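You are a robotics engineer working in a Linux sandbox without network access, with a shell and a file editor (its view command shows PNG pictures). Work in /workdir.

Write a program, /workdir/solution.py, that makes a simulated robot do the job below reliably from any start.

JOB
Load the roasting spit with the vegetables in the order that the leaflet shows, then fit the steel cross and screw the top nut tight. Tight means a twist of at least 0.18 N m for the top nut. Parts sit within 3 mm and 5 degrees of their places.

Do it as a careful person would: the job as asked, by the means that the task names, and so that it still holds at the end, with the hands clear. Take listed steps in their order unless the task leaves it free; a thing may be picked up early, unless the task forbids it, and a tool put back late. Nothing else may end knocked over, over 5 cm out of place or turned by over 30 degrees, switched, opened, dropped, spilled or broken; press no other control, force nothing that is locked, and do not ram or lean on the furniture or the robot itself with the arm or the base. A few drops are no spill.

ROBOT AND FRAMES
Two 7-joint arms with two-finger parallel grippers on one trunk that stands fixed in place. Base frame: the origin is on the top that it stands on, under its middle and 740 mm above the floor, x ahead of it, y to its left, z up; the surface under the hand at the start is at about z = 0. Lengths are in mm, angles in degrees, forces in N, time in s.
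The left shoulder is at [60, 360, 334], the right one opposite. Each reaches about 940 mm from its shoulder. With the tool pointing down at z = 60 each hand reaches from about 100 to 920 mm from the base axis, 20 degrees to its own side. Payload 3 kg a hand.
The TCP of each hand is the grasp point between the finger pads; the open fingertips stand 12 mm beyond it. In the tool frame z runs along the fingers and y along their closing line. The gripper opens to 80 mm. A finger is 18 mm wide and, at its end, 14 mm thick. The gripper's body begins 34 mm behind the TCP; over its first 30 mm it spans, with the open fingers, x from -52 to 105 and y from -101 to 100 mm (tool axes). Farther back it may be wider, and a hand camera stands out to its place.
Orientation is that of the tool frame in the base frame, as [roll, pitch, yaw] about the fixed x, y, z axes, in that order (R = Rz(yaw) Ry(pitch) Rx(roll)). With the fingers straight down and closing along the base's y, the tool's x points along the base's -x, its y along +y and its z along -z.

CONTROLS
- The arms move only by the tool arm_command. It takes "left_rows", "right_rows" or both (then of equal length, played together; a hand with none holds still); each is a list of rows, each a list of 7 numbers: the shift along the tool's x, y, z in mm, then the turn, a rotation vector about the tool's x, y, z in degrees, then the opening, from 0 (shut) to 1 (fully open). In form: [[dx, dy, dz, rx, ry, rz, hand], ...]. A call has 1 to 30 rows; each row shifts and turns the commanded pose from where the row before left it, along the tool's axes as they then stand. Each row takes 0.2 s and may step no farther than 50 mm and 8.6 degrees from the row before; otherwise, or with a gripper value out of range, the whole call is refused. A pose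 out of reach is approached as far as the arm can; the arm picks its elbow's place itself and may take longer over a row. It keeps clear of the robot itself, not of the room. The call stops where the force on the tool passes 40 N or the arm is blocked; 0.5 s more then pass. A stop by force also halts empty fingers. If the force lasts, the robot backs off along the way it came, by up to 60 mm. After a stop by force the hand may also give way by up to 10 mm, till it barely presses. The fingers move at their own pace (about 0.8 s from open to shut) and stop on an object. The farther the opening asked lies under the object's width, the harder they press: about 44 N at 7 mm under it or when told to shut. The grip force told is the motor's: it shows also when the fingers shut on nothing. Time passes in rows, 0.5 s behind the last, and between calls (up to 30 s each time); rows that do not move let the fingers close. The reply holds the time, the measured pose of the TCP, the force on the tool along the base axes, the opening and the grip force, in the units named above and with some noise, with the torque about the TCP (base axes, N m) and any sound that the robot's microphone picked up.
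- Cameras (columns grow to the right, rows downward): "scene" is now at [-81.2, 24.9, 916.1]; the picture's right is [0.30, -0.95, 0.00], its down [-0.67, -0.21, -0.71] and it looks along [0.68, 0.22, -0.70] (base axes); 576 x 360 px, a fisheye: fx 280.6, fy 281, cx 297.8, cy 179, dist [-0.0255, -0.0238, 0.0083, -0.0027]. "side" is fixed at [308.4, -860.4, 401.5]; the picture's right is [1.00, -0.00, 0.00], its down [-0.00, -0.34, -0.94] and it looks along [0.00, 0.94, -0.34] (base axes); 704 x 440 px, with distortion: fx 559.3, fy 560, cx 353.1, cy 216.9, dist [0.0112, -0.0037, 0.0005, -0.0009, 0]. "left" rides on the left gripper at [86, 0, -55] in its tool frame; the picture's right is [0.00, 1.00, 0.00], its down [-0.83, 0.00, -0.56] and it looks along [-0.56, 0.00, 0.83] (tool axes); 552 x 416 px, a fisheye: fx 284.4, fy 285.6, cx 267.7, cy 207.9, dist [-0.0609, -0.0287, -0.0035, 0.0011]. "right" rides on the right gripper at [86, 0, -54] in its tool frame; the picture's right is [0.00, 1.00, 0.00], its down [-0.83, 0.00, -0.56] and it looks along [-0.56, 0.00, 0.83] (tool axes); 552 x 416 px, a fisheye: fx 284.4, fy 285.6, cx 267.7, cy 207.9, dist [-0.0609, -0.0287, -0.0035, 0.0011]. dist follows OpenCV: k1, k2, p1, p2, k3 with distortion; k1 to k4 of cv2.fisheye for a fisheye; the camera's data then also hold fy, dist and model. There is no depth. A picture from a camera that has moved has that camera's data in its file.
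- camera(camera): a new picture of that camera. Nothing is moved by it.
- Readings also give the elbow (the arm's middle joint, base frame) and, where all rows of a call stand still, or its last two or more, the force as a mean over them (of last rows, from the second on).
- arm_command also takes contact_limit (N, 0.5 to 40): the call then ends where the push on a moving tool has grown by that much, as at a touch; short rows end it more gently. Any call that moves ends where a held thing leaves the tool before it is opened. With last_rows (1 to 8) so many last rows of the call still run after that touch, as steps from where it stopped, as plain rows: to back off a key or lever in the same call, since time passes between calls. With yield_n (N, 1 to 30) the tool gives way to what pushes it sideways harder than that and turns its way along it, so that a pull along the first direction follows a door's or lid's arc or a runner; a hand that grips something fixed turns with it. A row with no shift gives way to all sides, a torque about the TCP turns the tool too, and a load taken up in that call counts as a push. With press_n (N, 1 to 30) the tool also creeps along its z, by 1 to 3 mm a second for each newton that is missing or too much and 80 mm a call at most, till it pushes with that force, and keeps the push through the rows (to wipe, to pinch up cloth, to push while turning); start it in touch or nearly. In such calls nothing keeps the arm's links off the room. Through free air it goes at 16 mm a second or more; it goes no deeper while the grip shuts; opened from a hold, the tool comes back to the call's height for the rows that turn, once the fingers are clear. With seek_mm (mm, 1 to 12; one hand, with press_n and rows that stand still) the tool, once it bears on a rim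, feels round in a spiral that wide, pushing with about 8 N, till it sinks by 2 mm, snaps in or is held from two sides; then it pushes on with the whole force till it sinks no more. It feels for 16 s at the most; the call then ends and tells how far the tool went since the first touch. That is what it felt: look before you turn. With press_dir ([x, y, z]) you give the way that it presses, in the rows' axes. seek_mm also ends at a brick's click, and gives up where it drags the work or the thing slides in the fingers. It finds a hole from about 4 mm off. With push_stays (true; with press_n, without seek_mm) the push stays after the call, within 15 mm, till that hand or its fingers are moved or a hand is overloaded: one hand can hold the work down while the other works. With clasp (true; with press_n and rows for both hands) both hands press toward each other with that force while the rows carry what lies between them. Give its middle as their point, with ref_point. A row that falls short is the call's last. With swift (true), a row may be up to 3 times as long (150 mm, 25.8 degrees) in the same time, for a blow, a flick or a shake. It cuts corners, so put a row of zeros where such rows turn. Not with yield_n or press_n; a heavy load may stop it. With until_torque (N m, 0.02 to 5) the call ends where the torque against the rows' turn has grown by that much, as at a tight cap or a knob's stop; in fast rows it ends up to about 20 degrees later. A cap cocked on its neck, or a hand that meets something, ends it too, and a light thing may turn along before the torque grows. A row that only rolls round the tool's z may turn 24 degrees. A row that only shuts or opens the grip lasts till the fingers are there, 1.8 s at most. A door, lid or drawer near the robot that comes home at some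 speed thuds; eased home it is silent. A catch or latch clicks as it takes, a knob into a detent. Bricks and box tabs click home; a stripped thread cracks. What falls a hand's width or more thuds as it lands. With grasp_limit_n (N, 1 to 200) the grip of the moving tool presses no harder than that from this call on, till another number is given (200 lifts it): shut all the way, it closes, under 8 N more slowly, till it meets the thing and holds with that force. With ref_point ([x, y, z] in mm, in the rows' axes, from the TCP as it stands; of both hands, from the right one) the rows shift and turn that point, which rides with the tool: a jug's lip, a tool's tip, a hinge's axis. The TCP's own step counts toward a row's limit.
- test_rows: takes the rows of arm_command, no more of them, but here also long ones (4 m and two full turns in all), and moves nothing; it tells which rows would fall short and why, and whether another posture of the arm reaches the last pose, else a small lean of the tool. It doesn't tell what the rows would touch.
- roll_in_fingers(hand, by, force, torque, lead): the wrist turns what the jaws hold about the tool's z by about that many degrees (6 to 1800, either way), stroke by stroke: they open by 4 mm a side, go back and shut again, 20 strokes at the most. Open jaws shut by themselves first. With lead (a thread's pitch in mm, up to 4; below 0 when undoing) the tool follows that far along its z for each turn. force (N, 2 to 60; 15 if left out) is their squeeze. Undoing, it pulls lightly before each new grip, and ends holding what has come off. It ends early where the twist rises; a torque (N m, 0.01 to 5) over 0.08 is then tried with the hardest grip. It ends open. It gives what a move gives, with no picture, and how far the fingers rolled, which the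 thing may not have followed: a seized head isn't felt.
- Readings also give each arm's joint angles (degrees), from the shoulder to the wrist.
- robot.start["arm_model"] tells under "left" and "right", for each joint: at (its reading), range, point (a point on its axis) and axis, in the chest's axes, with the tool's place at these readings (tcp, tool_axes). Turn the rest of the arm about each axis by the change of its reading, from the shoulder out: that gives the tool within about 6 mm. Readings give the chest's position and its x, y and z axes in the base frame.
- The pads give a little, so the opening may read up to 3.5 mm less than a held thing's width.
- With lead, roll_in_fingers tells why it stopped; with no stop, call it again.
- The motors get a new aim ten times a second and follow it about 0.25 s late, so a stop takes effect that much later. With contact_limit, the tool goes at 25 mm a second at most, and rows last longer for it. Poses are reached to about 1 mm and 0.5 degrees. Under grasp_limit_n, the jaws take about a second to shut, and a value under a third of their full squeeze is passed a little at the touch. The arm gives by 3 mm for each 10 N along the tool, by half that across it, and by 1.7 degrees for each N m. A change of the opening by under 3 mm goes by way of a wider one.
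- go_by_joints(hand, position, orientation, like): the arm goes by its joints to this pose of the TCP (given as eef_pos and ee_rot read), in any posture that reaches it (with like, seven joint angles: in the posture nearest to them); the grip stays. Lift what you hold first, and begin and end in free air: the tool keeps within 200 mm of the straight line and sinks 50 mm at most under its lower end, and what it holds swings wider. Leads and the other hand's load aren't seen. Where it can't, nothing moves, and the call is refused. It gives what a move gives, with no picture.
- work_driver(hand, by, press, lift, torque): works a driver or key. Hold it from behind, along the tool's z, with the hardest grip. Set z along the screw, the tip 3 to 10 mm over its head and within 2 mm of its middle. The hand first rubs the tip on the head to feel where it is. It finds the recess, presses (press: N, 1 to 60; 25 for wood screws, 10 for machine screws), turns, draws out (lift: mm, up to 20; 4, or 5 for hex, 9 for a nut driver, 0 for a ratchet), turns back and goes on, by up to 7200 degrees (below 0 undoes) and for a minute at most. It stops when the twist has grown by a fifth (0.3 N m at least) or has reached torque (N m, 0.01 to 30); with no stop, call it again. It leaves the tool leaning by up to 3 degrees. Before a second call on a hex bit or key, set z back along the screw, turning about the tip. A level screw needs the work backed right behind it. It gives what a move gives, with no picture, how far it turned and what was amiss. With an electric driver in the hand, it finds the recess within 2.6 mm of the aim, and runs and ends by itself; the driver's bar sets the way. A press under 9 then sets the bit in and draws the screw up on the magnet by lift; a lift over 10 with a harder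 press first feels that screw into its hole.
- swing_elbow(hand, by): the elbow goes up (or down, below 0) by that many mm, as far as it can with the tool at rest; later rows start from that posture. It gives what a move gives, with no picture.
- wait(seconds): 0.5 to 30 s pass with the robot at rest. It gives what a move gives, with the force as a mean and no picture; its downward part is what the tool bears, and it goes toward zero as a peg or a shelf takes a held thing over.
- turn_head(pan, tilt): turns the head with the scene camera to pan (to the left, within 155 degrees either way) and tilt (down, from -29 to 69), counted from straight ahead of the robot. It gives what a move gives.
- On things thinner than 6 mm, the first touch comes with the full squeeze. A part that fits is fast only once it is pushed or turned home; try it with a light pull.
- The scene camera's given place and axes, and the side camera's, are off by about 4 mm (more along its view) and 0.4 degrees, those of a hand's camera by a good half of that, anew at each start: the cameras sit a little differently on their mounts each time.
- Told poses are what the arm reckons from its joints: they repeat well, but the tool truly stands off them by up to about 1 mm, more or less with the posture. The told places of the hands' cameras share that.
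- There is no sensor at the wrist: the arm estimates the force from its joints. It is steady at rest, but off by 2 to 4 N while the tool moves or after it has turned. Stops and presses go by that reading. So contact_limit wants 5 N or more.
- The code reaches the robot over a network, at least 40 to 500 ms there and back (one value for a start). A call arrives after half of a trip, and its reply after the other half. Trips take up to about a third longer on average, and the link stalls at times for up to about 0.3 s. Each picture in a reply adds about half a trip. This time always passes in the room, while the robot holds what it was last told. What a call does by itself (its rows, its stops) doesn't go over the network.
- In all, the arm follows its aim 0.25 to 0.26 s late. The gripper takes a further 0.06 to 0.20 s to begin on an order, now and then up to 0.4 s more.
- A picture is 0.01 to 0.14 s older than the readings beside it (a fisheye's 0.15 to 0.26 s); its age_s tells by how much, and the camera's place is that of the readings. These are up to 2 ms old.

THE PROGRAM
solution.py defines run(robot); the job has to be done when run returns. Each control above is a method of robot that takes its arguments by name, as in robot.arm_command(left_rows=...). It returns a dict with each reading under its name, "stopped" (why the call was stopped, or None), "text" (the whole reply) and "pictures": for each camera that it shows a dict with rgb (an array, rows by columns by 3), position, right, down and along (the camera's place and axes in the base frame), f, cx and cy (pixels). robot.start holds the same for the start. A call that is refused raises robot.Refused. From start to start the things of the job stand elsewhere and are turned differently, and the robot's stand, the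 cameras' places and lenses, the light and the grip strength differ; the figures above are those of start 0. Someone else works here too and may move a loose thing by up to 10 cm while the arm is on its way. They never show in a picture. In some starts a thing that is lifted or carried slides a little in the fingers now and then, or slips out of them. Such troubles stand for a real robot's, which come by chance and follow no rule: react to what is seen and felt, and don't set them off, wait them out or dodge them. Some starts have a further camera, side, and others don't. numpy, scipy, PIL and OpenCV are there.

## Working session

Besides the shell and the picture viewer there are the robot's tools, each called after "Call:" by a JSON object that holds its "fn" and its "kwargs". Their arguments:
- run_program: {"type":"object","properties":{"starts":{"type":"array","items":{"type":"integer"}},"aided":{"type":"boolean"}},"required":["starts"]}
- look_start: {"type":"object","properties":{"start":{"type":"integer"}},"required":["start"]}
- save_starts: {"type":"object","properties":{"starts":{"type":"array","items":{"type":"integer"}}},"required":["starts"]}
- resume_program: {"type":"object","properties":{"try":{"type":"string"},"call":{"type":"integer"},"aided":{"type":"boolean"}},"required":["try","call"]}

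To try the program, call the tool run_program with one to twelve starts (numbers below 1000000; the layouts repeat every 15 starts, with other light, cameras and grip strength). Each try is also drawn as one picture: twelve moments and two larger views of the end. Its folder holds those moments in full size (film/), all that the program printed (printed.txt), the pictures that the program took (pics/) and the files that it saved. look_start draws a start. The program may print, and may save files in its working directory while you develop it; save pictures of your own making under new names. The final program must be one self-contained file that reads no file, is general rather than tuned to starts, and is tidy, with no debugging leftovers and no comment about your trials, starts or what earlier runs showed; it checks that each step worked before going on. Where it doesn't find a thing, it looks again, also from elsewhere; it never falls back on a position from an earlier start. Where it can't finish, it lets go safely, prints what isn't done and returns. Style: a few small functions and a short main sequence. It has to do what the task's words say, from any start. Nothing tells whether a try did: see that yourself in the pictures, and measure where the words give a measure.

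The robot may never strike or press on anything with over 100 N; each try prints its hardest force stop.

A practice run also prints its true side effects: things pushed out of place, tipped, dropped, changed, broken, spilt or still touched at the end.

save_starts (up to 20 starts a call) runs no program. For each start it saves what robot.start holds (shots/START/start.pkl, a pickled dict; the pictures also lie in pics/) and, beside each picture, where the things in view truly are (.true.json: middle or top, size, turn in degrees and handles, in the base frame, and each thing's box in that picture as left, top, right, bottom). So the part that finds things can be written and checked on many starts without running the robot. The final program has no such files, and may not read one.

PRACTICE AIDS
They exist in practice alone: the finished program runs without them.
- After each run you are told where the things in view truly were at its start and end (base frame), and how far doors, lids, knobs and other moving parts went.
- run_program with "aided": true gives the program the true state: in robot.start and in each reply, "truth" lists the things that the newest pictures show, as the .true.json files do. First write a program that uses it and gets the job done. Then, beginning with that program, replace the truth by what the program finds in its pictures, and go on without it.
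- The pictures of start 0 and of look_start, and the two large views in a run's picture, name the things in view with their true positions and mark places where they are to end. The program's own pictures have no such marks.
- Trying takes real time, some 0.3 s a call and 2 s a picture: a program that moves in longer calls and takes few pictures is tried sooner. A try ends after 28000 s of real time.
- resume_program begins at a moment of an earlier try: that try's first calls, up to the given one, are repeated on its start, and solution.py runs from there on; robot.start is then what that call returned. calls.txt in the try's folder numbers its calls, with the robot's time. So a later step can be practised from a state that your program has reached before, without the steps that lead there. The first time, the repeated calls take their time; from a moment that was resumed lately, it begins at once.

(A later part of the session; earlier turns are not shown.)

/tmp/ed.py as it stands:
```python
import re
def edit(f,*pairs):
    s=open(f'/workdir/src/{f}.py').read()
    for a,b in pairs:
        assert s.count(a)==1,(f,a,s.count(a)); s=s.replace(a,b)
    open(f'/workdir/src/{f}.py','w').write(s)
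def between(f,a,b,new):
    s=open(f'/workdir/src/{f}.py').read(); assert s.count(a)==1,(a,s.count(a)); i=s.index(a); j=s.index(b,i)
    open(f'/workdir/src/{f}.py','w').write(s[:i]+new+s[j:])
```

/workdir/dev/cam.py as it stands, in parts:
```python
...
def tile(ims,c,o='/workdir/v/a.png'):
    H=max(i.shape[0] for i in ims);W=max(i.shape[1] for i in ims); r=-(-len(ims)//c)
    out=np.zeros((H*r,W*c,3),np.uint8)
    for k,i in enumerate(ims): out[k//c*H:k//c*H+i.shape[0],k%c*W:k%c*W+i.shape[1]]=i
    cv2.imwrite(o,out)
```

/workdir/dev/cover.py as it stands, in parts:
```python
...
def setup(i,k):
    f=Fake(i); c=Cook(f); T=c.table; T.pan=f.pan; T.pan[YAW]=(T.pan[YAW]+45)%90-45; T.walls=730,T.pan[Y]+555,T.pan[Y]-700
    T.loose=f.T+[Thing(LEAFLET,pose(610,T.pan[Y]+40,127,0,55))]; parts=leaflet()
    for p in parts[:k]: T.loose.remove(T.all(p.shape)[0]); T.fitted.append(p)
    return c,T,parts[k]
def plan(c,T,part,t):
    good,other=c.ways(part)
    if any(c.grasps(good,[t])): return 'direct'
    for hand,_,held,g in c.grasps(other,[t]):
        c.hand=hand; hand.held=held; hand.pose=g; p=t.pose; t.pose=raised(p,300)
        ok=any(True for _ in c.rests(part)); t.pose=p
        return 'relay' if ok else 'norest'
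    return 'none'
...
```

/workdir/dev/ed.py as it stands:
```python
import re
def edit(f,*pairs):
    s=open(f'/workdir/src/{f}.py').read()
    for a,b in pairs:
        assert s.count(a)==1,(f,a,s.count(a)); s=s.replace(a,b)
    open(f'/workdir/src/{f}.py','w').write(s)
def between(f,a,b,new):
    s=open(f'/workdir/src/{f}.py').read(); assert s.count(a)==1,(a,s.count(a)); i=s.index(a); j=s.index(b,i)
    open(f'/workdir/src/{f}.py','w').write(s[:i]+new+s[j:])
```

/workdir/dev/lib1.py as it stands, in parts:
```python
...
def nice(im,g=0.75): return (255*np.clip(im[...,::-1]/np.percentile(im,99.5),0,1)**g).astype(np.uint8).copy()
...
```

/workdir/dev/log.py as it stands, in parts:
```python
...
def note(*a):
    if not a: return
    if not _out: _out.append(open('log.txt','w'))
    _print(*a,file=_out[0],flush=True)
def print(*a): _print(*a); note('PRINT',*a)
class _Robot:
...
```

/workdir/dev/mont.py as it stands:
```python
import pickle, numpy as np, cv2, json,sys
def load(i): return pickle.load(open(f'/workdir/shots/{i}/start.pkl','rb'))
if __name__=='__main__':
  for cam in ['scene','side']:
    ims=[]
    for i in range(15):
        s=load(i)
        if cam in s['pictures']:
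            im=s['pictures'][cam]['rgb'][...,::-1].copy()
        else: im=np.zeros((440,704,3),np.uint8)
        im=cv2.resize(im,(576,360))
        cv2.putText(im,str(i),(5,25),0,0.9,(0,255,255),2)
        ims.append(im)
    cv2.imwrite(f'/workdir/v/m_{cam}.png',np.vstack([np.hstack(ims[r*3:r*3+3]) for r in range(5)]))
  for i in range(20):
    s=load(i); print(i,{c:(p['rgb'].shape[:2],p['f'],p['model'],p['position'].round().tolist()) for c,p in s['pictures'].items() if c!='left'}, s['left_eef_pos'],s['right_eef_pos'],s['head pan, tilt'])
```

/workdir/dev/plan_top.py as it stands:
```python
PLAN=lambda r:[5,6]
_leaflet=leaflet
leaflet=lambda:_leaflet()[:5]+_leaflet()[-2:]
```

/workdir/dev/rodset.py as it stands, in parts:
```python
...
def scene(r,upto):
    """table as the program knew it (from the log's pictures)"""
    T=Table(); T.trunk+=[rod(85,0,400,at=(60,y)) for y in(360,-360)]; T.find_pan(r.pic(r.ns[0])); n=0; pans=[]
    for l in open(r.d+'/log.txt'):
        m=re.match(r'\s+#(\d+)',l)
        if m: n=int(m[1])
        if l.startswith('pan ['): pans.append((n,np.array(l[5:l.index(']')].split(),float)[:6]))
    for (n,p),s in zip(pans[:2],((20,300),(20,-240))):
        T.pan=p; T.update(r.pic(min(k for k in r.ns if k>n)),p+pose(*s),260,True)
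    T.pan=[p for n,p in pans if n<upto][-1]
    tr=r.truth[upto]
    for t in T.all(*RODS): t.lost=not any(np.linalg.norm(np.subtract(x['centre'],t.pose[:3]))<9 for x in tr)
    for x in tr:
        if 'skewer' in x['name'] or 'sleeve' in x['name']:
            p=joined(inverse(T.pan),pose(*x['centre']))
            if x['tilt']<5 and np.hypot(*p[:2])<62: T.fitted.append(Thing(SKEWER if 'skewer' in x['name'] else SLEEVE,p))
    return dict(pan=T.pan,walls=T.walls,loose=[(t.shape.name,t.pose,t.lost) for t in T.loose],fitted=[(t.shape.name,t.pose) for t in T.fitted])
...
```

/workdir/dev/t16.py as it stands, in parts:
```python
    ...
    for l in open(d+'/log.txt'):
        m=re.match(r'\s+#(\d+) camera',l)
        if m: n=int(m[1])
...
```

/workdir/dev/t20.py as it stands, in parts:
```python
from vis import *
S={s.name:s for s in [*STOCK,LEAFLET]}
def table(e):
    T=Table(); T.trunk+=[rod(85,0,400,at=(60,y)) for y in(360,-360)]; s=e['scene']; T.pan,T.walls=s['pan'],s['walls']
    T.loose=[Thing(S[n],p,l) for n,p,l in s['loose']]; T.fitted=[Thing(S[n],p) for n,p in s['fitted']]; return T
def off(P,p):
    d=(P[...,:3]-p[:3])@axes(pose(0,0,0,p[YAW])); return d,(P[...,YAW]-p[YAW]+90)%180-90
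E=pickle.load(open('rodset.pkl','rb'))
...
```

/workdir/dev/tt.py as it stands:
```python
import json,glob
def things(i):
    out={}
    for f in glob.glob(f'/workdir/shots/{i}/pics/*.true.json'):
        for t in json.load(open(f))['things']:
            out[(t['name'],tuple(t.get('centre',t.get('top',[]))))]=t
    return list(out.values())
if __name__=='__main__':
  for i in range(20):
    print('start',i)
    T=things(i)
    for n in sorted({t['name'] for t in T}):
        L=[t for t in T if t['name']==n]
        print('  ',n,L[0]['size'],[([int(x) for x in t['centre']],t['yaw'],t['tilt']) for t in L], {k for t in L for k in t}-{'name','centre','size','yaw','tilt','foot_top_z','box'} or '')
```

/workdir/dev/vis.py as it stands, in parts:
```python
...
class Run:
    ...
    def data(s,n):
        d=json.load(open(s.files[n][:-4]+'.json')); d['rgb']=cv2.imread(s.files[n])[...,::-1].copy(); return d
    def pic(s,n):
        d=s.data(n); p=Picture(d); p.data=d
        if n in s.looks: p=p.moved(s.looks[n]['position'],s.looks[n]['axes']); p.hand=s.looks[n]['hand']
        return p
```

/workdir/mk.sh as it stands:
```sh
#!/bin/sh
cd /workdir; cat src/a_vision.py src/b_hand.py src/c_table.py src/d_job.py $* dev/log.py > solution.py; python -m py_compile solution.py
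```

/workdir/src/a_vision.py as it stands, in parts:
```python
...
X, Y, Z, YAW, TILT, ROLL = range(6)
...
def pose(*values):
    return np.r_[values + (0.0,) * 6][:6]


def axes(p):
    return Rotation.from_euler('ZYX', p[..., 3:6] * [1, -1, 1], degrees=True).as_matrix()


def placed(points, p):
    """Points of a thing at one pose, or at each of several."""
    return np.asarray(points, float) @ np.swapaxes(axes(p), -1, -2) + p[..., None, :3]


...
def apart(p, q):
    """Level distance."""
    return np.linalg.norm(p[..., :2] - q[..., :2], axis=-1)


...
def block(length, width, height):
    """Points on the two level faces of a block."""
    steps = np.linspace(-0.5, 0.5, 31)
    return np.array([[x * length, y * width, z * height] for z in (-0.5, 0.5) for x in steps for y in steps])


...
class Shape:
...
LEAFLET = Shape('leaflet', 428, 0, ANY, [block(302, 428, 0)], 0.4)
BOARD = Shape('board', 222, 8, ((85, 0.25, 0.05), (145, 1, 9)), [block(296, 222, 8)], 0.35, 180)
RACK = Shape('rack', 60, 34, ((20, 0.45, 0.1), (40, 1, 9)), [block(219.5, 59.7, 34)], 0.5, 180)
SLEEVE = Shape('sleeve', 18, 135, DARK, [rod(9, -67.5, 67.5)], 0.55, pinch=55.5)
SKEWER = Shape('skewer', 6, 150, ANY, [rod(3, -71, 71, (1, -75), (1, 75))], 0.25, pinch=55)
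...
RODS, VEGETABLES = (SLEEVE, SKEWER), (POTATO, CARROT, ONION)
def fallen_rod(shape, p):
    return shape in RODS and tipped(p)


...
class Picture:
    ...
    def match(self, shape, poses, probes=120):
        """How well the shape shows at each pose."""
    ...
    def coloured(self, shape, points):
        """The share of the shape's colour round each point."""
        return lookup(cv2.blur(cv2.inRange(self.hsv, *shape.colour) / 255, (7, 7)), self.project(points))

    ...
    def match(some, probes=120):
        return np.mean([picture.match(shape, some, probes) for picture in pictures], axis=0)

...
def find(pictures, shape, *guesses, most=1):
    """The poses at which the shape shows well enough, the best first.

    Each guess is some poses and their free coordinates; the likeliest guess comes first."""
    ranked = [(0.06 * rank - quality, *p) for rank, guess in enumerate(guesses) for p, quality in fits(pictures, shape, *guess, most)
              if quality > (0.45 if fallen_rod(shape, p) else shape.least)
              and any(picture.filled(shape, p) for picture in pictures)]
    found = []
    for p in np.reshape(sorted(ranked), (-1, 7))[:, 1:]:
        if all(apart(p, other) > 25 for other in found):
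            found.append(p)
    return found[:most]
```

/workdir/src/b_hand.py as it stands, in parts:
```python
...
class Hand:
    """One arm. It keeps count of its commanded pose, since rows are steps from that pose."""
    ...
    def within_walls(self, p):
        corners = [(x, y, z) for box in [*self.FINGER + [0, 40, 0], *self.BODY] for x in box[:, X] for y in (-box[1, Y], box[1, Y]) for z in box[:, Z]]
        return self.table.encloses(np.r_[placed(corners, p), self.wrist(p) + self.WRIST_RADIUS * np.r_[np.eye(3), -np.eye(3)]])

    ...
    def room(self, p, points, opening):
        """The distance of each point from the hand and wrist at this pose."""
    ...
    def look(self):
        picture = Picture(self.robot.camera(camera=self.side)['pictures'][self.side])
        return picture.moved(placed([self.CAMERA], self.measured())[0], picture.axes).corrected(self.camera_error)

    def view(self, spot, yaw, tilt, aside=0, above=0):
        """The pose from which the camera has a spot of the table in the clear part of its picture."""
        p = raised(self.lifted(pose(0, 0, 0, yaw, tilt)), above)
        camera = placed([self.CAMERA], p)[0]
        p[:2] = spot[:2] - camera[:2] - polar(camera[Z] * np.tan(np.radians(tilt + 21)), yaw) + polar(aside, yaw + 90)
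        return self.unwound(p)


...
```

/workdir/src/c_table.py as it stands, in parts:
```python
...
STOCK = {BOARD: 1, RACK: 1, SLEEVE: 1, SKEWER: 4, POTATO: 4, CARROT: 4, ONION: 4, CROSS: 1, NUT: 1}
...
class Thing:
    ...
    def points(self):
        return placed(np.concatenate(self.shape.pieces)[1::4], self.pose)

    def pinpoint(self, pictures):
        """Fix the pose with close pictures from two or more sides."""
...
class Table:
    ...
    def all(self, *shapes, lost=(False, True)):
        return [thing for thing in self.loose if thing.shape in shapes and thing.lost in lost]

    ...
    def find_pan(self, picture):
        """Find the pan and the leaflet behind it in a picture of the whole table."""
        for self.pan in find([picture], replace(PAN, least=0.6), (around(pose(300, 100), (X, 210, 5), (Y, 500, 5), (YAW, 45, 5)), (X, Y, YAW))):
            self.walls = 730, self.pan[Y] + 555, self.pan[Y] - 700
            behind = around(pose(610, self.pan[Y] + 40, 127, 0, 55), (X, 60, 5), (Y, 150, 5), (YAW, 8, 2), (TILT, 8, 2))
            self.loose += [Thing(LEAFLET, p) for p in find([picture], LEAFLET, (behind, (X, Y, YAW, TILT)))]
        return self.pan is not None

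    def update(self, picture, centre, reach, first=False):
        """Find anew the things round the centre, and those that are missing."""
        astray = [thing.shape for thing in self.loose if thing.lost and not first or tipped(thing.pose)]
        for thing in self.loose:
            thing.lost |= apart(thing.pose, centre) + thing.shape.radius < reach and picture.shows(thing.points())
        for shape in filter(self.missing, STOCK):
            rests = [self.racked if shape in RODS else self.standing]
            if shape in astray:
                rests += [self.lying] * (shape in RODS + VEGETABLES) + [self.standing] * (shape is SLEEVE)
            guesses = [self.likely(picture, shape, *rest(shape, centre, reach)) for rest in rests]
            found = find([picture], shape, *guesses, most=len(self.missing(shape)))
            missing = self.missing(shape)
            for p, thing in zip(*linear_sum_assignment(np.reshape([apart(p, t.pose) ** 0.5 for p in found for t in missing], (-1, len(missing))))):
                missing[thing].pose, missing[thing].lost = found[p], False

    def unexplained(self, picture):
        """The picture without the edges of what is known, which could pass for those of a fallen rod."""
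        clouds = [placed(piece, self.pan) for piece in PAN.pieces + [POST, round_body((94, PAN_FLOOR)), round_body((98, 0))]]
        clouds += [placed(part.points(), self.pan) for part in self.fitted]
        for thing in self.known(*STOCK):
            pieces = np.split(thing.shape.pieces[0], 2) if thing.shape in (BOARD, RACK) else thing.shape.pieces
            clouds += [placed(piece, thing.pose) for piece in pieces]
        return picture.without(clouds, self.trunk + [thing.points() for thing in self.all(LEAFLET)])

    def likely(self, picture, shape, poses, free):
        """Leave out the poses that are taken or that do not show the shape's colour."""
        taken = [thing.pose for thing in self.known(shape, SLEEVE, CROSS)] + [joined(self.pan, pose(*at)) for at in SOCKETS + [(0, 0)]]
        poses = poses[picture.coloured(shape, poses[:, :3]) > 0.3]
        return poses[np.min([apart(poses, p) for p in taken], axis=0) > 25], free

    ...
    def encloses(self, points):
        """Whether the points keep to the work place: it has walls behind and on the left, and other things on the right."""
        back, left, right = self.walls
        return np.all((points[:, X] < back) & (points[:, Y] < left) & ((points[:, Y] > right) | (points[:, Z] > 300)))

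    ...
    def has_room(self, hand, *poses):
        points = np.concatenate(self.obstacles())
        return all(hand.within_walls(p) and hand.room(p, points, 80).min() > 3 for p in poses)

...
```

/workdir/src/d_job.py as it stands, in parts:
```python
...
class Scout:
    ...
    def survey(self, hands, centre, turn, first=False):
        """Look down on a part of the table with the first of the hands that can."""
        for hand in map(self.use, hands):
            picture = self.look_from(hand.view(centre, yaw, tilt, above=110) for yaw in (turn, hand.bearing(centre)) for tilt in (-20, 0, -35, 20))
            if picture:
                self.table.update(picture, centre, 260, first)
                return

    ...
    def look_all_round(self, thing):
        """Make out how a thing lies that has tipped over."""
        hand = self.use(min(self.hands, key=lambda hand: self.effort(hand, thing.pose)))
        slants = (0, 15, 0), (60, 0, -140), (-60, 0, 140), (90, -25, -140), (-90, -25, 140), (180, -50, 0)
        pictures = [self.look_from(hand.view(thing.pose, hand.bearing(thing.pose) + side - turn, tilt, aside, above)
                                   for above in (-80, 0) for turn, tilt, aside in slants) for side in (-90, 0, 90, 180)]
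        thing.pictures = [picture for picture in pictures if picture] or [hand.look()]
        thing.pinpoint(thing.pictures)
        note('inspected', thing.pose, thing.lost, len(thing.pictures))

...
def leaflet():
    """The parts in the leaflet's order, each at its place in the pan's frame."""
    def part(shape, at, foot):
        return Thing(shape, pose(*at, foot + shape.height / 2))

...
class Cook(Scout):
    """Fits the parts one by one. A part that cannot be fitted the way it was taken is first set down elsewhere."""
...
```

```bash
cd /workdir/dev; python - <<'E'
from ed import *
edit('a_vision',("BOARD = Shape(","EASEL = replace(LEAFLET, pieces=[block(334, 460, 20)])      # the leaflet with a margin round it\nBOARD = Shape("),("(0.45 if fallen_rod","(0.38 if fallen_rod"))
edit('c_table',("Thing(LEAFLET, p) for p in find","Thing(EASEL, p) for p in find"),("self.all(LEAFLET)","self.all(EASEL)"),
("def unexplained(self, picture):","def unexplained(self, picture, but=None):"),
("            clouds += [placed(piece, thing.pose) for piece in pieces]","            clouds += [placed(piece, thing.pose) for piece in pieces if thing is not but]"))
E
sed -i 's/\[\*STOCK,LEAFLET\]/[*STOCK,EASEL]/' t20.py; sed -i 's/Thing(LEAFLET/Thing(EASEL/' cover.py; ../mk.sh
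cat > t21.py <<'E'
from t20 import *
import re
for e in E[int(sys.argv[1])::2]:
    r=Run(e['run']); T=table(e); sh=S[e['shape']]; p=e['pose']; cams=[]; k=0
    for l in open(e['run']+'/log.txt'):
        m=re.match(r'\s+#(\d+) camera',l)
        if m: cams.append(int(m[1]))
        if l.startswith('inspected') and e['ns'][0]<cams[-1]<=e['ns'][-1] and k<3:
            k+=1; t=Thing(sh,np.array(l[l.index('[')+1:l.index(']')].split(),float)); pics=[T.unexplained(r.pic(n)) for n in cams[-int(l.split()[-1]):]]; p0=t.pose
            last=[]; import vis; vis.note=lambda *a:last.append(a); t.pinpoint(pics)
            d,a=off(t.pose,p); print(e['run'][-7:],sh.name,cams[-1],len(pics),'true' if apart(p0,p)<60 else 'FALSE',t.lost,d.round(1),round(np.degrees(np.arccos(min(1,abs(axes(p)[:,2]@axes(t.pose)[:,2])))),1),last[-1][-1] if last else 0,np.array([q.match(sh,t.pose[None])[0] for q in pics]))
E
export OMP_NUM_THREADS=1; (python t21.py 0 & python t21.py 1; wait)
cat > t22.py <<'E'
from cover import *
import pickle
S={s.name:s for s in [*STOCK,EASEL]}
for e in pickle.load(open('/workdir/dev/rodset.pkl','rb')):
    c,T,_=setup(0,0); s=e['scene']; T.pan,T.walls=s['pan'],s['walls']; T.loose=[Thing(S[n],p,l) for n,p,l in s['loose'] if not l]; T.fitted=[Thing(S[n],p) for n,p in s['fitted']]
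    t=Thing(S[e['shape']],e['pose']); T.loose.append(t); print(e['run'][-7:],e['shape'],len(T.fitted),plan(c,T,leaflet()[len(T.fitted)],t))
E
python t22.py
```

```text
start16 skewer 219 3 FALSE True [101.9 206.3 -21. ] 88.0 0.18 [0.13 0.16 0.01]
start16 skewer 265 1 FALSE False [ 374.2 -259.7  -31. ] 82.5 0.69 [0.68]
start16 skewer 282 1 FALSE False [ 391.3 -252.8  -11. ] 80.8 0.66 [0.66]
start10 skewer 210 3 true False [-0.3  0.2  1. ] 1.6 0.59 [0.63 0.49 0.64]
start10 skewer 238 3 true False [-0.4 -3.8 -1. ] 0.5 0.56 [0.59 0.55 0.57]
start10 skewer 266 3 true False [-0.3  0.2  1. ] 0.5 0.59 [0.62 0.55 0.61]
_start6 sleeve 93 3 true False [ 0.6  1.1 -1. ] 1.1 0.86 [0.84 0.9  0.86]
_start6 skewer 331 3 FALSE True [205.2 -39.4 -27. ] 70.5 0 [0.   0.   0.15]
_start6 skewer 345 2 FALSE True [295.4  56.9 -27. ] 8.0 0 [0. 0.]
_start6 skewer 363 2 FALSE True [ 289.5 -134.   -27. ] 44.5 0 [0.   0.01]
start17 skewer 223 4 true False [-2.4 -0.2 -3. ] 1.1 0.46 [0.47 0.   0.51 0.85]
start17 skewer 253 4 true False [-1.4 -0.2 -3. ] 1.1 0.48 [0.52 0.   0.51 0.85]
_start4 sleeve 104 4 true True [-0.7 -5.8 -8. ] 6.0 0.35 [0.38 0.14 0.13 0.3 ]
_start4 sleeve 129 4 true True [-0.7 -5.8 -8. ] 6.0 0.35 [0.34 0.16 0.11 0.34]
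_start4 sleeve 159 4 true True [ 1.3 -5.8 -8. ] 6.0 0.38 [0.1  0.18 0.18 0.35]
_start6 sleeve 125 3 true False [-0.6  1.9  1. ] 0.2 0.9 [0.82 0.91 0.96]
_start7 skewer 221 3 true False [0.  2.5 0. ] 0.0 0.67 [0.65 0.81 0.54]
_start7 skewer 241 3 true False [0.1 2.4 0. ] 0.0 0.69 [0.66 0.73 0.66]
_start7 skewer 261 3 true False [0.1 2.4 0. ] 0.0 0.64 [0.63 0.71 0.57]
start15 sleeve 0 none
start16 skewer 4 none
start17 skewer 4 relay
start10 skewer 4 direct
_start4 sleeve 0 direct
_start6 sleeve 0 relay
_start6 sleeve 0 direct
_start6 skewer 3 relay
_start7 skewer 4 direct
```

```bash
cd /workdir/dev; cat > t23.py <<'E'
from t20 import *
import re,vis
def regrain(q,sig,k):
    rgb=cv2.GaussianBlur(q.rgb,(0,0),sig); down,right=np.gradient(rgb,axis=(0,1)); e=((right+1j*down)**2).sum(axis=2); return np.pad((e/(abs(e)+k*np.median(abs(e))))[1:-1,1:-1],1)
sig,k,mix=map(float,sys.argv[1:4]); out=[]
for e in E:
    r=Run(e['run']); T=table(e); sh=S[e['shape']]; p=e['pose']; cams=[]; j=0
    for l in open(e['run']+'/log.txt'):
        m=re.match(r'\s+#(\d+) camera',l)
        if m: cams.append(int(m[1]))
        if l.startswith('inspected') and e['ns'][0]<cams[-1]<=e['ns'][-1] and j<2 and int(l.split()[-1])>1:
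            j+=1; t=Thing(sh,np.array(l[l.index('[')+1:l.index(']')].split(),float)); pics=[r.pic(n) for n in cams[-int(l.split()[-1]):]]; p0=t.pose
            for q in pics: q.grain=q.grain*(1-mix)+mix*regrain(q,sig,k)
            pics=[T.unexplained(q) for q in pics]
            last=[]; vis.note=lambda *a:last.append(a); t.pinpoint(pics)
            d,a=off(t.pose,p); out.append(' '.join(map(str,(e['run'][-2:],sh.name[:2],*((d.round(1),round(np.degrees(np.arccos(min(1,abs(axes(p)[:,2]@axes(t.pose)[:,2])))),1)) if apart(p0,p)<60 else ['FALSE']),round(float(last[-1][-1]),2) if last else 0))))
print(sys.argv[1:],' | '.join(out))
E
export OMP_NUM_THREADS=1; (python t23.py 1.6 5 1 & python t23.py 1.0 4 0.5; wait)
```

```text
['1.0', '4', '0.5'] 16 sk FALSE 0.21 | 17 sk [-2.4 -0.2 -3. ] 1.1 0.47 | 17 sk [-1.4 -0.2 -3. ] 0.7 0.47 | 10 sk [-0.3  0.3  1. ] 1.6 0.61 | 10 sk [-0.4  0.2  1. ] 1.6 0.58 | t4 sl [ 0.3 -1.9  0. ] 0.0 0.39 | t4 sl [ 0.3 -1.9  0. ] 0.0 0.39 | t6 sl [ 0.6  1.1 -1. ] 0.7 0.87 | t6 sl [0.4 1.9 0. ] 0.2 0.91 | t6 sk FALSE 0.22 | t6 sk FALSE 0 | t7 sk [0.  2.5 0. ] 0.0 0.68 | t7 sk [ 0.1 -1.6  0. ] 0.0 0.67
['1.6', '5', '1'] 16 sk FALSE 0.28 | 17 sk [-2.4 -0.2 -3. ] 1.1 0.45 | 17 sk [-1.4 -0.3 -3. ] 1.1 0.45 | 10 sk [-0.3  0.2 -1. ] 1.6 0.59 | 10 sk [-0.4  0.2 -1. ] 1.4 0.59 | t4 sl [-0.7 -5.8 -8. ] 6.0 0.36 | t4 sl [-0.7 -5.8 -8. ] 6.0 0.36 | t6 sl [-0.4  1.1 -1. ] 0.7 0.87 | t6 sl [-0.6  1.9 -1. ] 1.9 0.91 | t6 sk FALSE 0.22 | t6 sk FALSE 0 | t7 sk [1.  2.5 0. ] 1.0 0.66 | t7 sk [ 1.1 -1.6  2. ] 1.5 0.64
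```

```bash
cd /workdir/dev; python - <<'E'
from ed import *
edit('a_vision',("(0.38 if fallen_rod(shape, p) else shape.least)","(0.24 + 0.2 / len(pictures) if fallen_rod(shape, p) else shape.least)"))
edit('c_table',("self.walls = 730,","self.walls = 736,"),
("""            rests = [self.racked if shape in RODS else self.standing]
            if shape in astray:
                rests += [self.lying] * (shape in RODS + VEGETABLES) + [self.standing] * (shape is SLEEVE)
            guesses = [self.likely(picture, shape, *rest(shape, centre, reach)) for rest in rests]
            found = find([picture], shape, *guesses, most=len(self.missing(shape)))
            missing = self.missing(shape)
""","""            missing, rests = self.missing(shape), [self.racked] * (shape in RODS) + [self.standing] * (shape is not SKEWER)
            rests += [self.lying] * (shape in astray and shape in RODS + VEGETABLES)
            guesses = [self.likely(picture, shape, *rest(shape, centre, reach)) for rest in rests]
            found = find([self.unexplained(picture) if shape in astray and shape in RODS else picture], shape, *guesses, most=len(missing))
"""),
("""        \"\"\"Leave out the poses that are taken or that do not show the shape's colour.\"\"\"
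""","""        \"\"\"Leave out the poses that are taken, off the work place or without the shape's colour, and rods seen end-on.\"\"\"
"""),
("""        poses = poses[picture.coloured(shape, poses[:, :3]) > 0.3]
""","""        end_on = (apart(poses, picture.position) < 45) & (poses[:, ROLL] < 45) & (shape in RODS)
        poses = poses[(picture.coloured(shape, poses[:, :3]) > 0.3) & self.encloses(poses) & (poses[:, X] > 100) & ~end_on]
"""),
("Whether the points keep to the work place","Whether each point is in the work place"),
("return np.all((points[:, X] < back) & (points[:, Y] < left) & ((points[:, Y] > right) | (points[:, Z] > 300)))","return (points[:, X] < back) & (points[:, Y] < left) & ((points[:, Y] > right) | (points[:, Z] > 300))"),
("hand.within_walls(p) and hand.room(p, points, 80).min() > 3 for p in poses)","hand.within_walls(p) and hand.room(p, points, opening).min() > 15 for p in poses for opening in (0, 80))"))
edit('b_hand',("np.r_[np.eye(3), -np.eye(3)]])","np.r_[np.eye(3), -np.eye(3)]]).all()"))
edit('d_job',("hand.view(centre, yaw, tilt, above=110) for yaw","hand.view(centre, yaw, tilt, 0 if first else 80 * hand.mirror, 110)\n                                     for yaw"),
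("""        thing.pictures = [picture for picture in pictures if picture] or [hand.look()]
        thing.pinpoint(thing.pictures)
""","""        thing.pictures, thing.lost = [self.table.unexplained(picture, but=thing) for picture in pictures if picture], True
        if len(thing.pictures) > 1:
            thing.pinpoint(thing.pictures)
"""))
E
cat > inject.py <<'E'


# ---- development: drops on purpose
_plan={}; _rng=[]; _rows=Hand.rows; _try_move=Hand.try_move
def _dropping_move(self,*way,**o):
    if not _rng:
        _rng.append(np.random.default_rng(SEED+int(self.robot.start['pictures']['scene']['rgb'].sum()))); r=_rng[0]
        for k in PLAN(r): _plan[int(k)]=r.choice(['lift','go','go'])
    k=len(self.table.fitted)
    if self.load and k in _plan and (way[-1][Z]-self.pose[Z]>100 if _plan[k]=='lift' else apart(way[-1],self.pose)>60):
        _plan.pop(k); note('INJECT',k,self.pose)
        def rows(path):
            d=_rows(self,path); r=list(d.values())[0]
            for row in r[int(_rng[0].uniform(.1,.7)*(len(r)-1)):]: row[6]=(self.load.shape.width+8)/80
            del self.rows; return d
        self.rows=rows
    return _try_move(self,*way,**o)
Hand.try_move=_dropping_move
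SEED=1
E
cd ..; ./mk.sh; export OMP_NUM_THREADS=1; (SLIP=2,8 python dev/fake.py 0 & SLIP=1,7 python dev/fake.py 8; wait); ./mk.sh dev/inject.py dev/plan_top.py
```

```text
   drop sleeve [278.4 -50.8   9.    8.2   0.   90. ]
sleeve: it slipped out of the fingers
   drop onion [319.9 726.8  28.   14.8   0.   52. ]
onion: it slipped out of the fingers
onion: things are not where they were seen before
Done: the spit is loaded and its nut is tight.
layout 8 clock 831 lifts 24 cpu 147
   drop skewer [ 329.9 -214.7    3.     8.2    0.    90. ]
skewer: it slipped out of the fingers
   drop onion [325.9 192.8  28.   14.8   0.   52. ]
onion: it slipped out of the fingers
Done: the spit is loaded and its nut is tight.
layout 0 clock 748 lifts 22 cpu 170
```

```bash
cd /workdir/dev; python - <<'E'
s=open('inject.py').read()
s=s.replace("_plan[int(k)]=r.choice(['lift','go','go'])","_plan.setdefault(int(k),[]).append(r.choice(['lift','go','go']))").replace("k in _plan and","_plan.get(k) and").replace("_plan[k]=='lift'","_plan[k][-1]=='lift'").replace("_plan.pop(k)","_plan[k].pop()")
s+='''_fit=Cook.fit
def _go_on(self,part):
    try: _fit(self,part)
    except Stuck as e:
        print('FAILED',e); self.table.fitted.append(part); self.table.loose.remove((self.table.missing(part.shape)+self.table.all(part.shape))[0])
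Cook.fit=_go_on
'''
open('inject.py','w').write(s)
E
cat > plan_top.py <<'E'
PLAN=lambda r:[1,1,1,2,2,2]
_leaflet=leaflet
leaflet=lambda:_leaflet()[:1]+_leaflet()[-2:]
E
sed -i "s/^def print(\*a): _print(\*a); note('PRINT',\*a)/def print(*a):\n    note('PRINT',*a)\n    if a[0][0].isupper(): _print(*a)/" log.py; cd ..; ./mk.sh dev/inject.py dev/plan_top.py
```

```text
(no output)
```

Call:
{"fn": "run_program", "kwargs": {"starts": [0,1,3,4,5,7,9], "aided": true}}

```text
start 0: the program ran to its end; ended at 637 s after 414 calls; force stops 0; side effects: none; picture: runs/016_start0/film.png
truly, at the start (base frame, mm): spit pan middle [282.0, -10.0, 88.0], turned -91.0 degrees; post sleeve middle [427.0, -395.0, 101.0], turned -88.0 degrees; skewer middle [423.0, -229.0, 81.0], turned -88.0 degrees; new potato middle [190.0, 220.0, 27.0], turned -108.0 degrees; carrot chunk middle [259.0, 194.0, 22.0], turned -108.0 degrees; red onion middle [329.0, 168.0, 25.0], turned -108.0 degrees; skewer middle [424.0, -269.0, 81.0], turned -88.0 degrees; red onion middle [347.0, 242.0, 25.0], turned -28.0 degrees; carrot chunk middle [278.0, 268.0, 22.0], turned -28.0 degrees; new potato middle [208.0, 294.0, 27.0], turned -28.0 degrees; skewer middle [425.0, -309.0, 81.0], turned -88.0 degrees; new potato middle [238.0, 365.0, 27.0], turned 52.0 degrees; carrot chunk middle [307.0, 338.0, 22.0], turned 52.0 degrees; red onion middle [376.0, 312.0, 25.0], turned 52.0 degrees; skewer middle [427.0, -349.0, 81.0], turned -88.0 degrees; red onion middle [395.0, 386.0, 25.0], turned 132.0 degrees
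truly, at the end (base frame, mm): spit pan middle [282.0, -10.0, 88.0], turned -91.0 degrees; post sleeve middle [282.0, -10.0, 79.0], turned -76.0 degrees; skewer middle [423.0, -229.0, 81.0], turned -88.0 degrees; new potato middle [190.0, 220.0, 27.0], turned -108.0 degrees; carrot chunk middle [259.0, 194.0, 22.0], turned -108.0 degrees; red onion middle [329.0, 168.0, 25.0], turned -108.0 degrees; skewer middle [424.0, -269.0, 81.0], turned -88.0 degrees; red onion middle [347.0, 242.0, 25.0], turned -28.0 degrees; carrot chunk middle [278.0, 268.0, 22.0], turned -28.0 degrees; new potato middle [208.0, 294.0, 27.0], turned -28.0 degrees; skewer middle [424.0, -309.0, 81.0], turned -88.0 degrees; new potato middle [238.0, 365.0, 27.0], turned 52.0 degrees; carrot chunk middle [307.0, 338.0, 22.0], turned 52.0 degrees; red onion middle [376.0, 312.0, 25.0], turned 52.0 degrees; skewer middle [423.0, -349.0, 81.0], turned -88.0 degrees; red onion middle [395.0, 386.0, 25.0], turned 132.0 degrees
FAILED no cross is within reach
FAILED no nut is within reach
Done: the spit is loaded and its nut is tight.

start 1: the program ran to its end; ended at 559 s after 360 calls; force stops 0; side effects: none; picture: runs/016_start1/film.png
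truly, at the start (base frame, mm): spit pan middle [271.0, -25.0, 88.0], turned -99.0 degrees; post sleeve middle [389.0, -399.0, 101.0], turned -97.0 degrees; skewer middle [410.0, -235.0, 81.0], turned -97.0 degrees; new potato middle [177.0, 232.0, 27.0], turned -114.0 degrees; carrot chunk middle [244.0, 200.0, 22.0], turned -114.0 degrees; red onion middle [311.0, 168.0, 25.0], turned -114.0 degrees; skewer middle [405.0, -275.0, 81.0], turned -97.0 degrees; red onion middle [335.0, 240.0, 25.0], turned -34.0 degrees; carrot chunk middle [269.0, 272.0, 22.0], turned -34.0 degrees; new potato middle [202.0, 304.0, 27.0], turned -34.0 degrees; skewer middle [401.0, -314.0, 81.0], turned -97.0 degrees; new potato middle [238.0, 372.0, 27.0], turned 46.0 degrees; carrot chunk middle [305.0, 339.0, 22.0], turned 46.0 degrees; red onion middle [371.0, 307.0, 25.0], turned 46.0 degrees; skewer middle [396.0, -354.0, 81.0], turned -97.0 degrees; red onion middle [396.0, 379.0, 25.0], turned 126.0 degrees
truly, at the end (base frame, mm): spit pan middle [271.0, -25.0, 88.0], turned -99.0 degrees; post sleeve middle [271.0, -24.0, 79.0], turned -70.0 degrees; skewer middle [410.0, -235.0, 81.0], turned -97.0 degrees; new potato middle [177.0, 232.0, 27.0], turned -114.0 degrees; carrot chunk middle [244.0, 200.0, 22.0], turned -114.0 degrees; red onion middle [311.0, 168.0, 25.0], turned -114.0 degrees; skewer middle [405.0, -275.0, 81.0], turned -97.0 degrees; red onion middle [335.0, 240.0, 25.0], turned -34.0 degrees; carrot chunk middle [269.0, 272.0, 22.0], turned -34.0 degrees; new potato middle [202.0, 304.0, 27.0], turned -34.0 degrees; skewer middle [399.0, -314.0, 81.0], turned -97.0 degrees; new potato middle [238.0, 372.0, 27.0], turned 46.0 degrees; carrot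 chunk middle [305.0, 339.0, 22.0], turned 46.0 degrees; red onion middle [371.0, 307.0, 25.0], turned 46.0 degrees; skewer middle [394.0, -352.0, 81.0], turned -97.0 degrees; red onion middle [396.0, 379.0, 25.0], turned 126.0 degrees
FAILED no cross is within reach
FAILED no nut is within reach
Done: the spit is loaded and its nut is tight.

start 3: the program ran to its end; ended at 475 s after 287 calls; force stops 0; side effects: none; picture: runs/016_start3/film.png
truly, at the start (base frame, mm): spit pan middle [287.0, -13.0, 88.0], turned -81.0 degrees; post sleeve middle [413.0, -355.0, 101.0], turned -81.0 degrees; skewer middle [390.0, -191.0, 81.0], turned -81.0 degrees; new potato middle [242.0, 223.0, 27.0], turned -102.0 degrees; carrot chunk middle [314.0, 205.0, 22.0], turned -102.0 degrees; red onion middle [386.0, 188.0, 25.0], turned -102.0 degrees; skewer middle [396.0, -231.0, 81.0], turned -81.0 degrees; red onion middle [395.0, 263.0, 25.0], turned -22.0 degrees; carrot chunk middle [323.0, 281.0, 22.0], turned -22.0 degrees; new potato middle [251.0, 299.0, 27.0], turned -22.0 degrees; skewer middle [402.0, -270.0, 81.0], turned -81.0 degrees; new potato middle [273.0, 372.0, 27.0], turned 58.0 degrees; carrot chunk middle [345.0, 354.0, 22.0], turned 58.0 degrees; red onion middle [416.0, 336.0, 25.0], turned 58.0 degrees; skewer middle [408.0, -310.0, 81.0], turned -81.0 degrees; red onion middle [426.0, 412.0, 25.0], turned 138.0 degrees
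truly, at the end (base frame, mm): spit pan middle [287.0, -13.0, 88.0], turned -81.0 degrees; post sleeve middle [287.0, -12.0, 79.0], turned -52.0 degrees; skewer middle [390.0, -191.0, 81.0], turned -81.0 degrees; new potato middle [242.0, 223.0, 27.0], turned -102.0 degrees; carrot chunk middle [314.0, 205.0, 22.0], turned -102.0 degrees; red onion middle [386.0, 188.0, 25.0], turned -102.0 degrees; skewer middle [396.0, -231.0, 81.0], turned -81.0 degrees; red onion middle [395.0, 263.0, 25.0], turned -22.0 degrees; carrot chunk middle [323.0, 281.0, 22.0], turned -22.0 degrees; new potato middle [251.0, 299.0, 27.0], turned -22.0 degrees; skewer middle [402.0, -270.0, 81.0], turned -81.0 degrees; new potato middle [273.0, 372.0, 27.0], turned 58.0 degrees; carrot chunk middle [345.0, 354.0, 22.0], turned 58.0 degrees; red onion middle [416.0, 336.0, 25.0], turned 58.0 degrees; skewer middle [408.0, -310.0, 81.0], turned -81.0 degrees; red onion middle [426.0, 412.0, 25.0], turned 138.0 degrees
FAILED no cross is within reach
FAILED no nut is within reach
Done: the spit is loaded and its nut is tight.

start 4: the program ran to its end; ended at 647 s after 306 calls; force stops 0; side effects: none; picture: runs/016_start4/film.png
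truly, at the start (base frame, mm): spit pan middle [261.0, -20.0, 88.0], turned -83.0 degrees; post sleeve middle [425.0, -258.0, 101.0], turned -91.0 degrees; skewer middle [428.0, -93.0, 81.0], turned -91.0 degrees; new potato middle [259.0, 167.0, 27.0], turned -85.0 degrees; carrot chunk middle [333.0, 170.0, 22.0], turned -85.0 degrees; red onion middle [407.0, 174.0, 25.0], turned -85.0 degrees; skewer middle [428.0, -133.0, 81.0], turned -91.0 degrees; red onion middle [395.0, 249.0, 25.0], turned -5.0 degrees; carrot chunk middle [321.0, 246.0, 22.0], turned -5.0 degrees; new potato middle [247.0, 243.0, 27.0], turned -5.0 degrees; skewer middle [427.0, -173.0, 81.0], turned -91.0 degrees; new potato middle [247.0, 319.0, 27.0], turned 75.0 degrees; carrot chunk middle [321.0, 322.0, 22.0], turned 75.0 degrees; red onion middle [395.0, 325.0, 25.0], turned 75.0 degrees; skewer middle [427.0, -213.0, 81.0], turned -91.0 degrees; red onion middle [383.0, 400.0, 25.0], turned 155.0 degrees
truly, at the end (base frame, mm): spit pan middle [260.0, -20.0, 88.0], turned -83.0 degrees; post sleeve middle [260.0, -21.0, 79.0], turned -53.0 degrees; skewer middle [428.0, -93.0, 81.0], turned -91.0 degrees; new potato middle [259.0, 167.0, 27.0], turned -85.0 degrees; carrot chunk middle [333.0, 170.0, 22.0], turned -85.0 degrees; red onion middle [407.0, 174.0, 25.0], turned -85.0 degrees; skewer middle [427.0, -133.0, 81.0], turned -91.0 degrees; red onion middle [395.0, 249.0, 25.0], turned -5.0 degrees; carrot chunk middle [321.0, 246.0, 22.0], turned -5.0 degrees; new potato middle [247.0, 243.0, 27.0], turned -5.0 degrees; skewer middle [427.0, -173.0, 81.0], turned -91.0 degrees; new potato middle [247.0, 319.0, 27.0], turned 75.0 degrees; carrot chunk middle [321.0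, 322.0, 22.0], turned 75.0 degrees; red onion middle [395.0, 325.0, 25.0], turned 75.0 degrees; skewer middle [426.0, -213.0, 81.0], turned -91.0 degrees; red onion middle [383.0, 400.0, 25.0], turned 155.0 degrees
FAILED no cross is within reach
Done: the spit is loaded and its nut is tight.

start 5: the program ran to its end; ended at 615 s after 262 calls; force stops 0; side effects: none; picture: runs/016_start5/film.png
truly, at the start (base frame, mm): spit pan middle [349.0, -20.0, 88.0], turned -100.0 degrees; post sleeve middle [439.0, -380.0, 101.0], turned -87.0 degrees; skewer middle [432.0, -215.0, 81.0], turned -87.0 degrees; new potato middle [293.0, 169.0, 27.0], turned -90.0 degrees; carrot chunk middle [367.0, 167.0, 22.0], turned -90.0 degrees; red onion middle [441.0, 164.0, 25.0], turned -90.0 degrees; skewer middle [434.0, -255.0, 81.0], turned -87.0 degrees; red onion middle [434.0, 240.0, 25.0], turned -10.0 degrees; carrot chunk middle [360.0, 243.0, 22.0], turned -10.0 degrees; new potato middle [286.0, 245.0, 27.0], turned -10.0 degrees; skewer middle [436.0, -295.0, 81.0], turned -87.0 degrees; new potato middle [291.0, 321.0, 27.0], turned 70.0 degrees; carrot chunk middle [365.0, 319.0, 22.0], turned 70.0 degrees; red onion middle [439.0, 316.0, 25.0], turned 70.0 degrees; skewer middle [438.0, -334.0, 81.0], turned -87.0 degrees; red onion middle [433.0, 392.0, 25.0], turned 150.0 degrees
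truly, at the end (base frame, mm): spit pan middle [349.0, -20.0, 88.0], turned -101.0 degrees; post sleeve middle [349.0, -20.0, 79.0], turned -82.0 degrees; skewer middle [432.0, -215.0, 81.0], turned -87.0 degrees; new potato middle [293.0, 169.0, 27.0], turned -90.0 degrees; carrot chunk middle [367.0, 167.0, 22.0], turned -90.0 degrees; red onion middle [441.0, 164.0, 25.0], turned -90.0 degrees; skewer middle [434.0, -255.0, 81.0], turned -87.0 degrees; red onion middle [434.0, 240.0, 25.0], turned -10.0 degrees; carrot chunk middle [360.0, 243.0, 22.0], turned -10.0 degrees; new potato middle [286.0, 245.0, 27.0], turned -10.0 degrees; skewer middle [436.0, -295.0, 81.0], turned -87.0 degrees; new potato middle [291.0, 321.0, 27.0], turned 70.0 degrees; carrot chunk middle [365.0, 319.0, 22.0], turned 70.0 degrees; red onion middle [439.0, 316.0, 25.0], turned 70.0 degrees; skewer middle [438.0, -335.0, 81.0], turned -87.0 degrees; red onion middle [433.0, 392.0, 25.0], turned 150.0 degrees
FAILED no cross is within reach
Done: the spit is loaded and its nut is tight.

start 7: the program ran to its end; ended at 698 s after 285 calls; force stops 0; side effects: none; picture: runs/016_start7/film.png
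truly, at the start (base frame, mm): spit pan middle [318.0, 265.0, 88.0], turned -92.0 degrees; post sleeve middle [431.0, -64.0, 101.0], turned -88.0 degrees; skewer middle [426.0, 102.0, 81.0], turned -88.0 degrees; new potato middle [229.0, 459.0, 27.0], turned -72.0 degrees; carrot chunk middle [300.0, 478.0, 22.0], turned -72.0 degrees; red onion middle [371.0, 498.0, 25.0], turned -72.0 degrees; skewer middle [428.0, 62.0, 81.0], turned -88.0 degrees; red onion middle [343.0, 568.0, 25.0], turned 8.0 degrees; carrot chunk middle [271.0, 549.0, 22.0], turned 8.0 degrees; new potato middle [200.0, 529.0, 27.0], turned 8.0 degrees; skewer middle [429.0, 22.0, 81.0], turned -88.0 degrees; new potato middle [183.0, 603.0, 27.0], turned 88.0 degrees; carrot chunk middle [254.0, 623.0, 22.0], turned 88.0 degrees; red onion middle [326.0, 642.0, 25.0], turned 88.0 degrees; skewer middle [431.0, -18.0, 81.0], turned -88.0 degrees; red onion middle [297.0, 713.0, 25.0], turned 168.0 degrees
truly, at the end (base frame, mm): spit pan middle [318.0, 265.0, 88.0], turned -92.0 degrees; post sleeve middle [318.0, 266.0, 79.0], turned -62.0 degrees; skewer middle [427.0, 101.0, 81.0], turned -88.0 degrees; new potato middle [229.0, 459.0, 27.0], turned -72.0 degrees; carrot chunk middle [300.0, 478.0, 22.0], turned -72.0 degrees; red onion middle [371.0, 498.0, 25.0], turned -72.0 degrees; skewer middle [428.0, 61.0, 81.0], turned -88.0 degrees; red onion middle [343.0, 568.0, 25.0], turned 8.0 degrees; carrot chunk middle [271.0, 549.0, 22.0], turned 8.0 degrees; new potato middle [200.0, 529.0, 27.0], turned 8.0 degrees; skewer middle [430.0, 22.0, 81.0], turned -88.0 degrees; new potato middle [183.0, 603.0, 27.0], turned 88.0 degrees; carrot chunk middle [254.0, 623.0, 22.0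], turned 88.0 degrees; red onion middle [326.0, 642.0, 25.0], turned 88.0 degrees; skewer middle [430.0, -18.0, 81.0], turned -88.0 degrees; red onion middle [297.0, 713.0, 25.0], turned 168.0 degrees
FAILED no cross is within reach
Done: the spit is loaded and its nut is tight.

start 9: the program ran to its end; ended at 789 s after 374 calls; force stops 0; side effects: none; picture: runs/016_start9/film.png
truly, at the start (base frame, mm): spit pan middle [270.0, 177.0, 88.0], turned -81.0 degrees; post sleeve middle [395.0, -168.0, 101.0], turned -94.0 degrees; skewer middle [407.0, -3.0, 81.0], turned -94.0 degrees; new potato middle [205.0, 362.0, 27.0], turned -86.0 degrees; carrot chunk middle [279.0, 365.0, 22.0], turned -86.0 degrees; red onion middle [353.0, 368.0, 25.0], turned -86.0 degrees; skewer middle [405.0, -43.0, 81.0], turned -94.0 degrees; red onion middle [341.0, 443.0, 25.0], turned -6.0 degrees; carrot chunk middle [267.0, 440.0, 22.0], turned -6.0 degrees; new potato middle [193.0, 438.0, 27.0], turned -6.0 degrees; skewer middle [402.0, -83.0, 81.0], turned -94.0 degrees; new potato middle [193.0, 514.0, 27.0], turned 74.0 degrees; carrot chunk middle [267.0, 517.0, 22.0], turned 74.0 degrees; red onion middle [341.0, 519.0, 25.0], turned 74.0 degrees; skewer middle [399.0, -123.0, 81.0], turned -94.0 degrees; red onion middle [329.0, 595.0, 25.0], turned 154.0 degrees
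truly, at the end (base frame, mm): spit pan middle [270.0, 177.0, 88.0], turned -81.0 degrees; post sleeve middle [269.0, 177.0, 79.0], turned -68.0 degrees; skewer middle [407.0, -3.0, 81.0], turned -94.0 degrees; new potato middle [205.0, 362.0, 27.0], turned -86.0 degrees; carrot chunk middle [279.0, 365.0, 22.0], turned -86.0 degrees; red onion middle [353.0, 368.0, 25.0], turned -86.0 degrees; skewer middle [405.0, -43.0, 81.0], turned -94.0 degrees; red onion middle [341.0, 443.0, 25.0], turned -6.0 degrees; carrot chunk middle [267.0, 440.0, 22.0], turned -6.0 degrees; new potato middle [193.0, 438.0, 27.0], turned -6.0 degrees; skewer middle [402.0, -83.0, 81.0], turned -94.0 degrees; new potato middle [193.0, 514.0, 27.0], turned 74.0 degrees; carrot chunk middle [267.0, 517.0, 22.0], turned 74.0 degrees; red onion middle [341.0, 519.0, 25.0], turned 74.0 degrees; skewer middle [399.0, -123.0, 81.0], turned -94.0 degrees; red onion middle [329.0, 595.0, 25.0], turned 154.0 degrees
Done: the spit is loaded and its nut is tight.
```

```bash
cd /workdir/dev; cat > drops.py <<'E'
from vis import *
import re
rows=[]
for d in sorted(glob.glob(f'/workdir/runs/{sys.argv[1]}_*')):
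    r=Run(d); want=None; row=[]; n=0; txt=[]
    for l in open(d+'/log.txt'):
        m=re.match(r'\s+#(\d+) camera',l)
        if 'slipped out' in l: want=l.split()[1][:-1]
        if l.startswith('PRINT'): txt.append(l.split()[1][:2]+':'+('slip' if 'slipped' in l else l.split(':')[-1].strip()[:14]))
        if m and want:
            n=int(m[1]); im=np.ascontiguousarray(nice(r.data(n)['rgb'])[20:270,60:400]); im=cv2.resize(im,None,fx=.75,fy=.75,interpolation=cv2.INTER_AREA); cv2.putText(im,f'{d[-2:]} {n} {want}',(3,14),0,.5,(0,255,0),1); row.append(im); want=None
    rows+=row; print(d[-7:],*txt)
tile(rows,6)
E
python drops.py 016
```

```text
_start0 sl:things are not cr:slip FA:PRINT FAILED n nu:slip nu:slip nu:things are not nu:things are not nu:things are not nu:things are not nu:things are not nu:things are not nu:things are not nu:things are not nu:things are not nu:things are not nu:things are not nu:things are not nu:things are not FA:PRINT FAILED n Do:the spit is lo
_start1 cr:slip FA:PRINT FAILED n nu:slip nu:slip nu:things are not nu:things are not nu:things are not nu:things are not nu:things are not nu:things are not nu:things are not nu:things are not nu:things are not nu:things are not nu:things are not nu:things are not FA:PRINT FAILED n Do:the spit is lo
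_start3 cr:things are not cr:slip cr:slip FA:PRINT FAILED n nu:slip nu:slip FA:PRINT FAILED n Do:the spit is lo
_start4 cr:slip cr:slip cr:things are not cr:slip FA:PRINT FAILED n nu:slip nu:things are not nu:slip nu:slip Do:the spit is lo
_start5 cr:slip cr:slip cr:slip FA:PRINT FAILED n nu:slip nu:slip nu:slip Do:the spit is lo
_start7 sl:things are not cr:the fingers mi cr:things are not cr:slip cr:slip cr:slip FA:PRINT FAILED n nu:slip nu:slip nu:slip Do:the spit is lo
_start9 cr:slip cr:slip cr:things are not cr:things are not cr:things are not cr:things are not cr:slip nu:slip nu:slip nu:slip Do:the spit is lo
```

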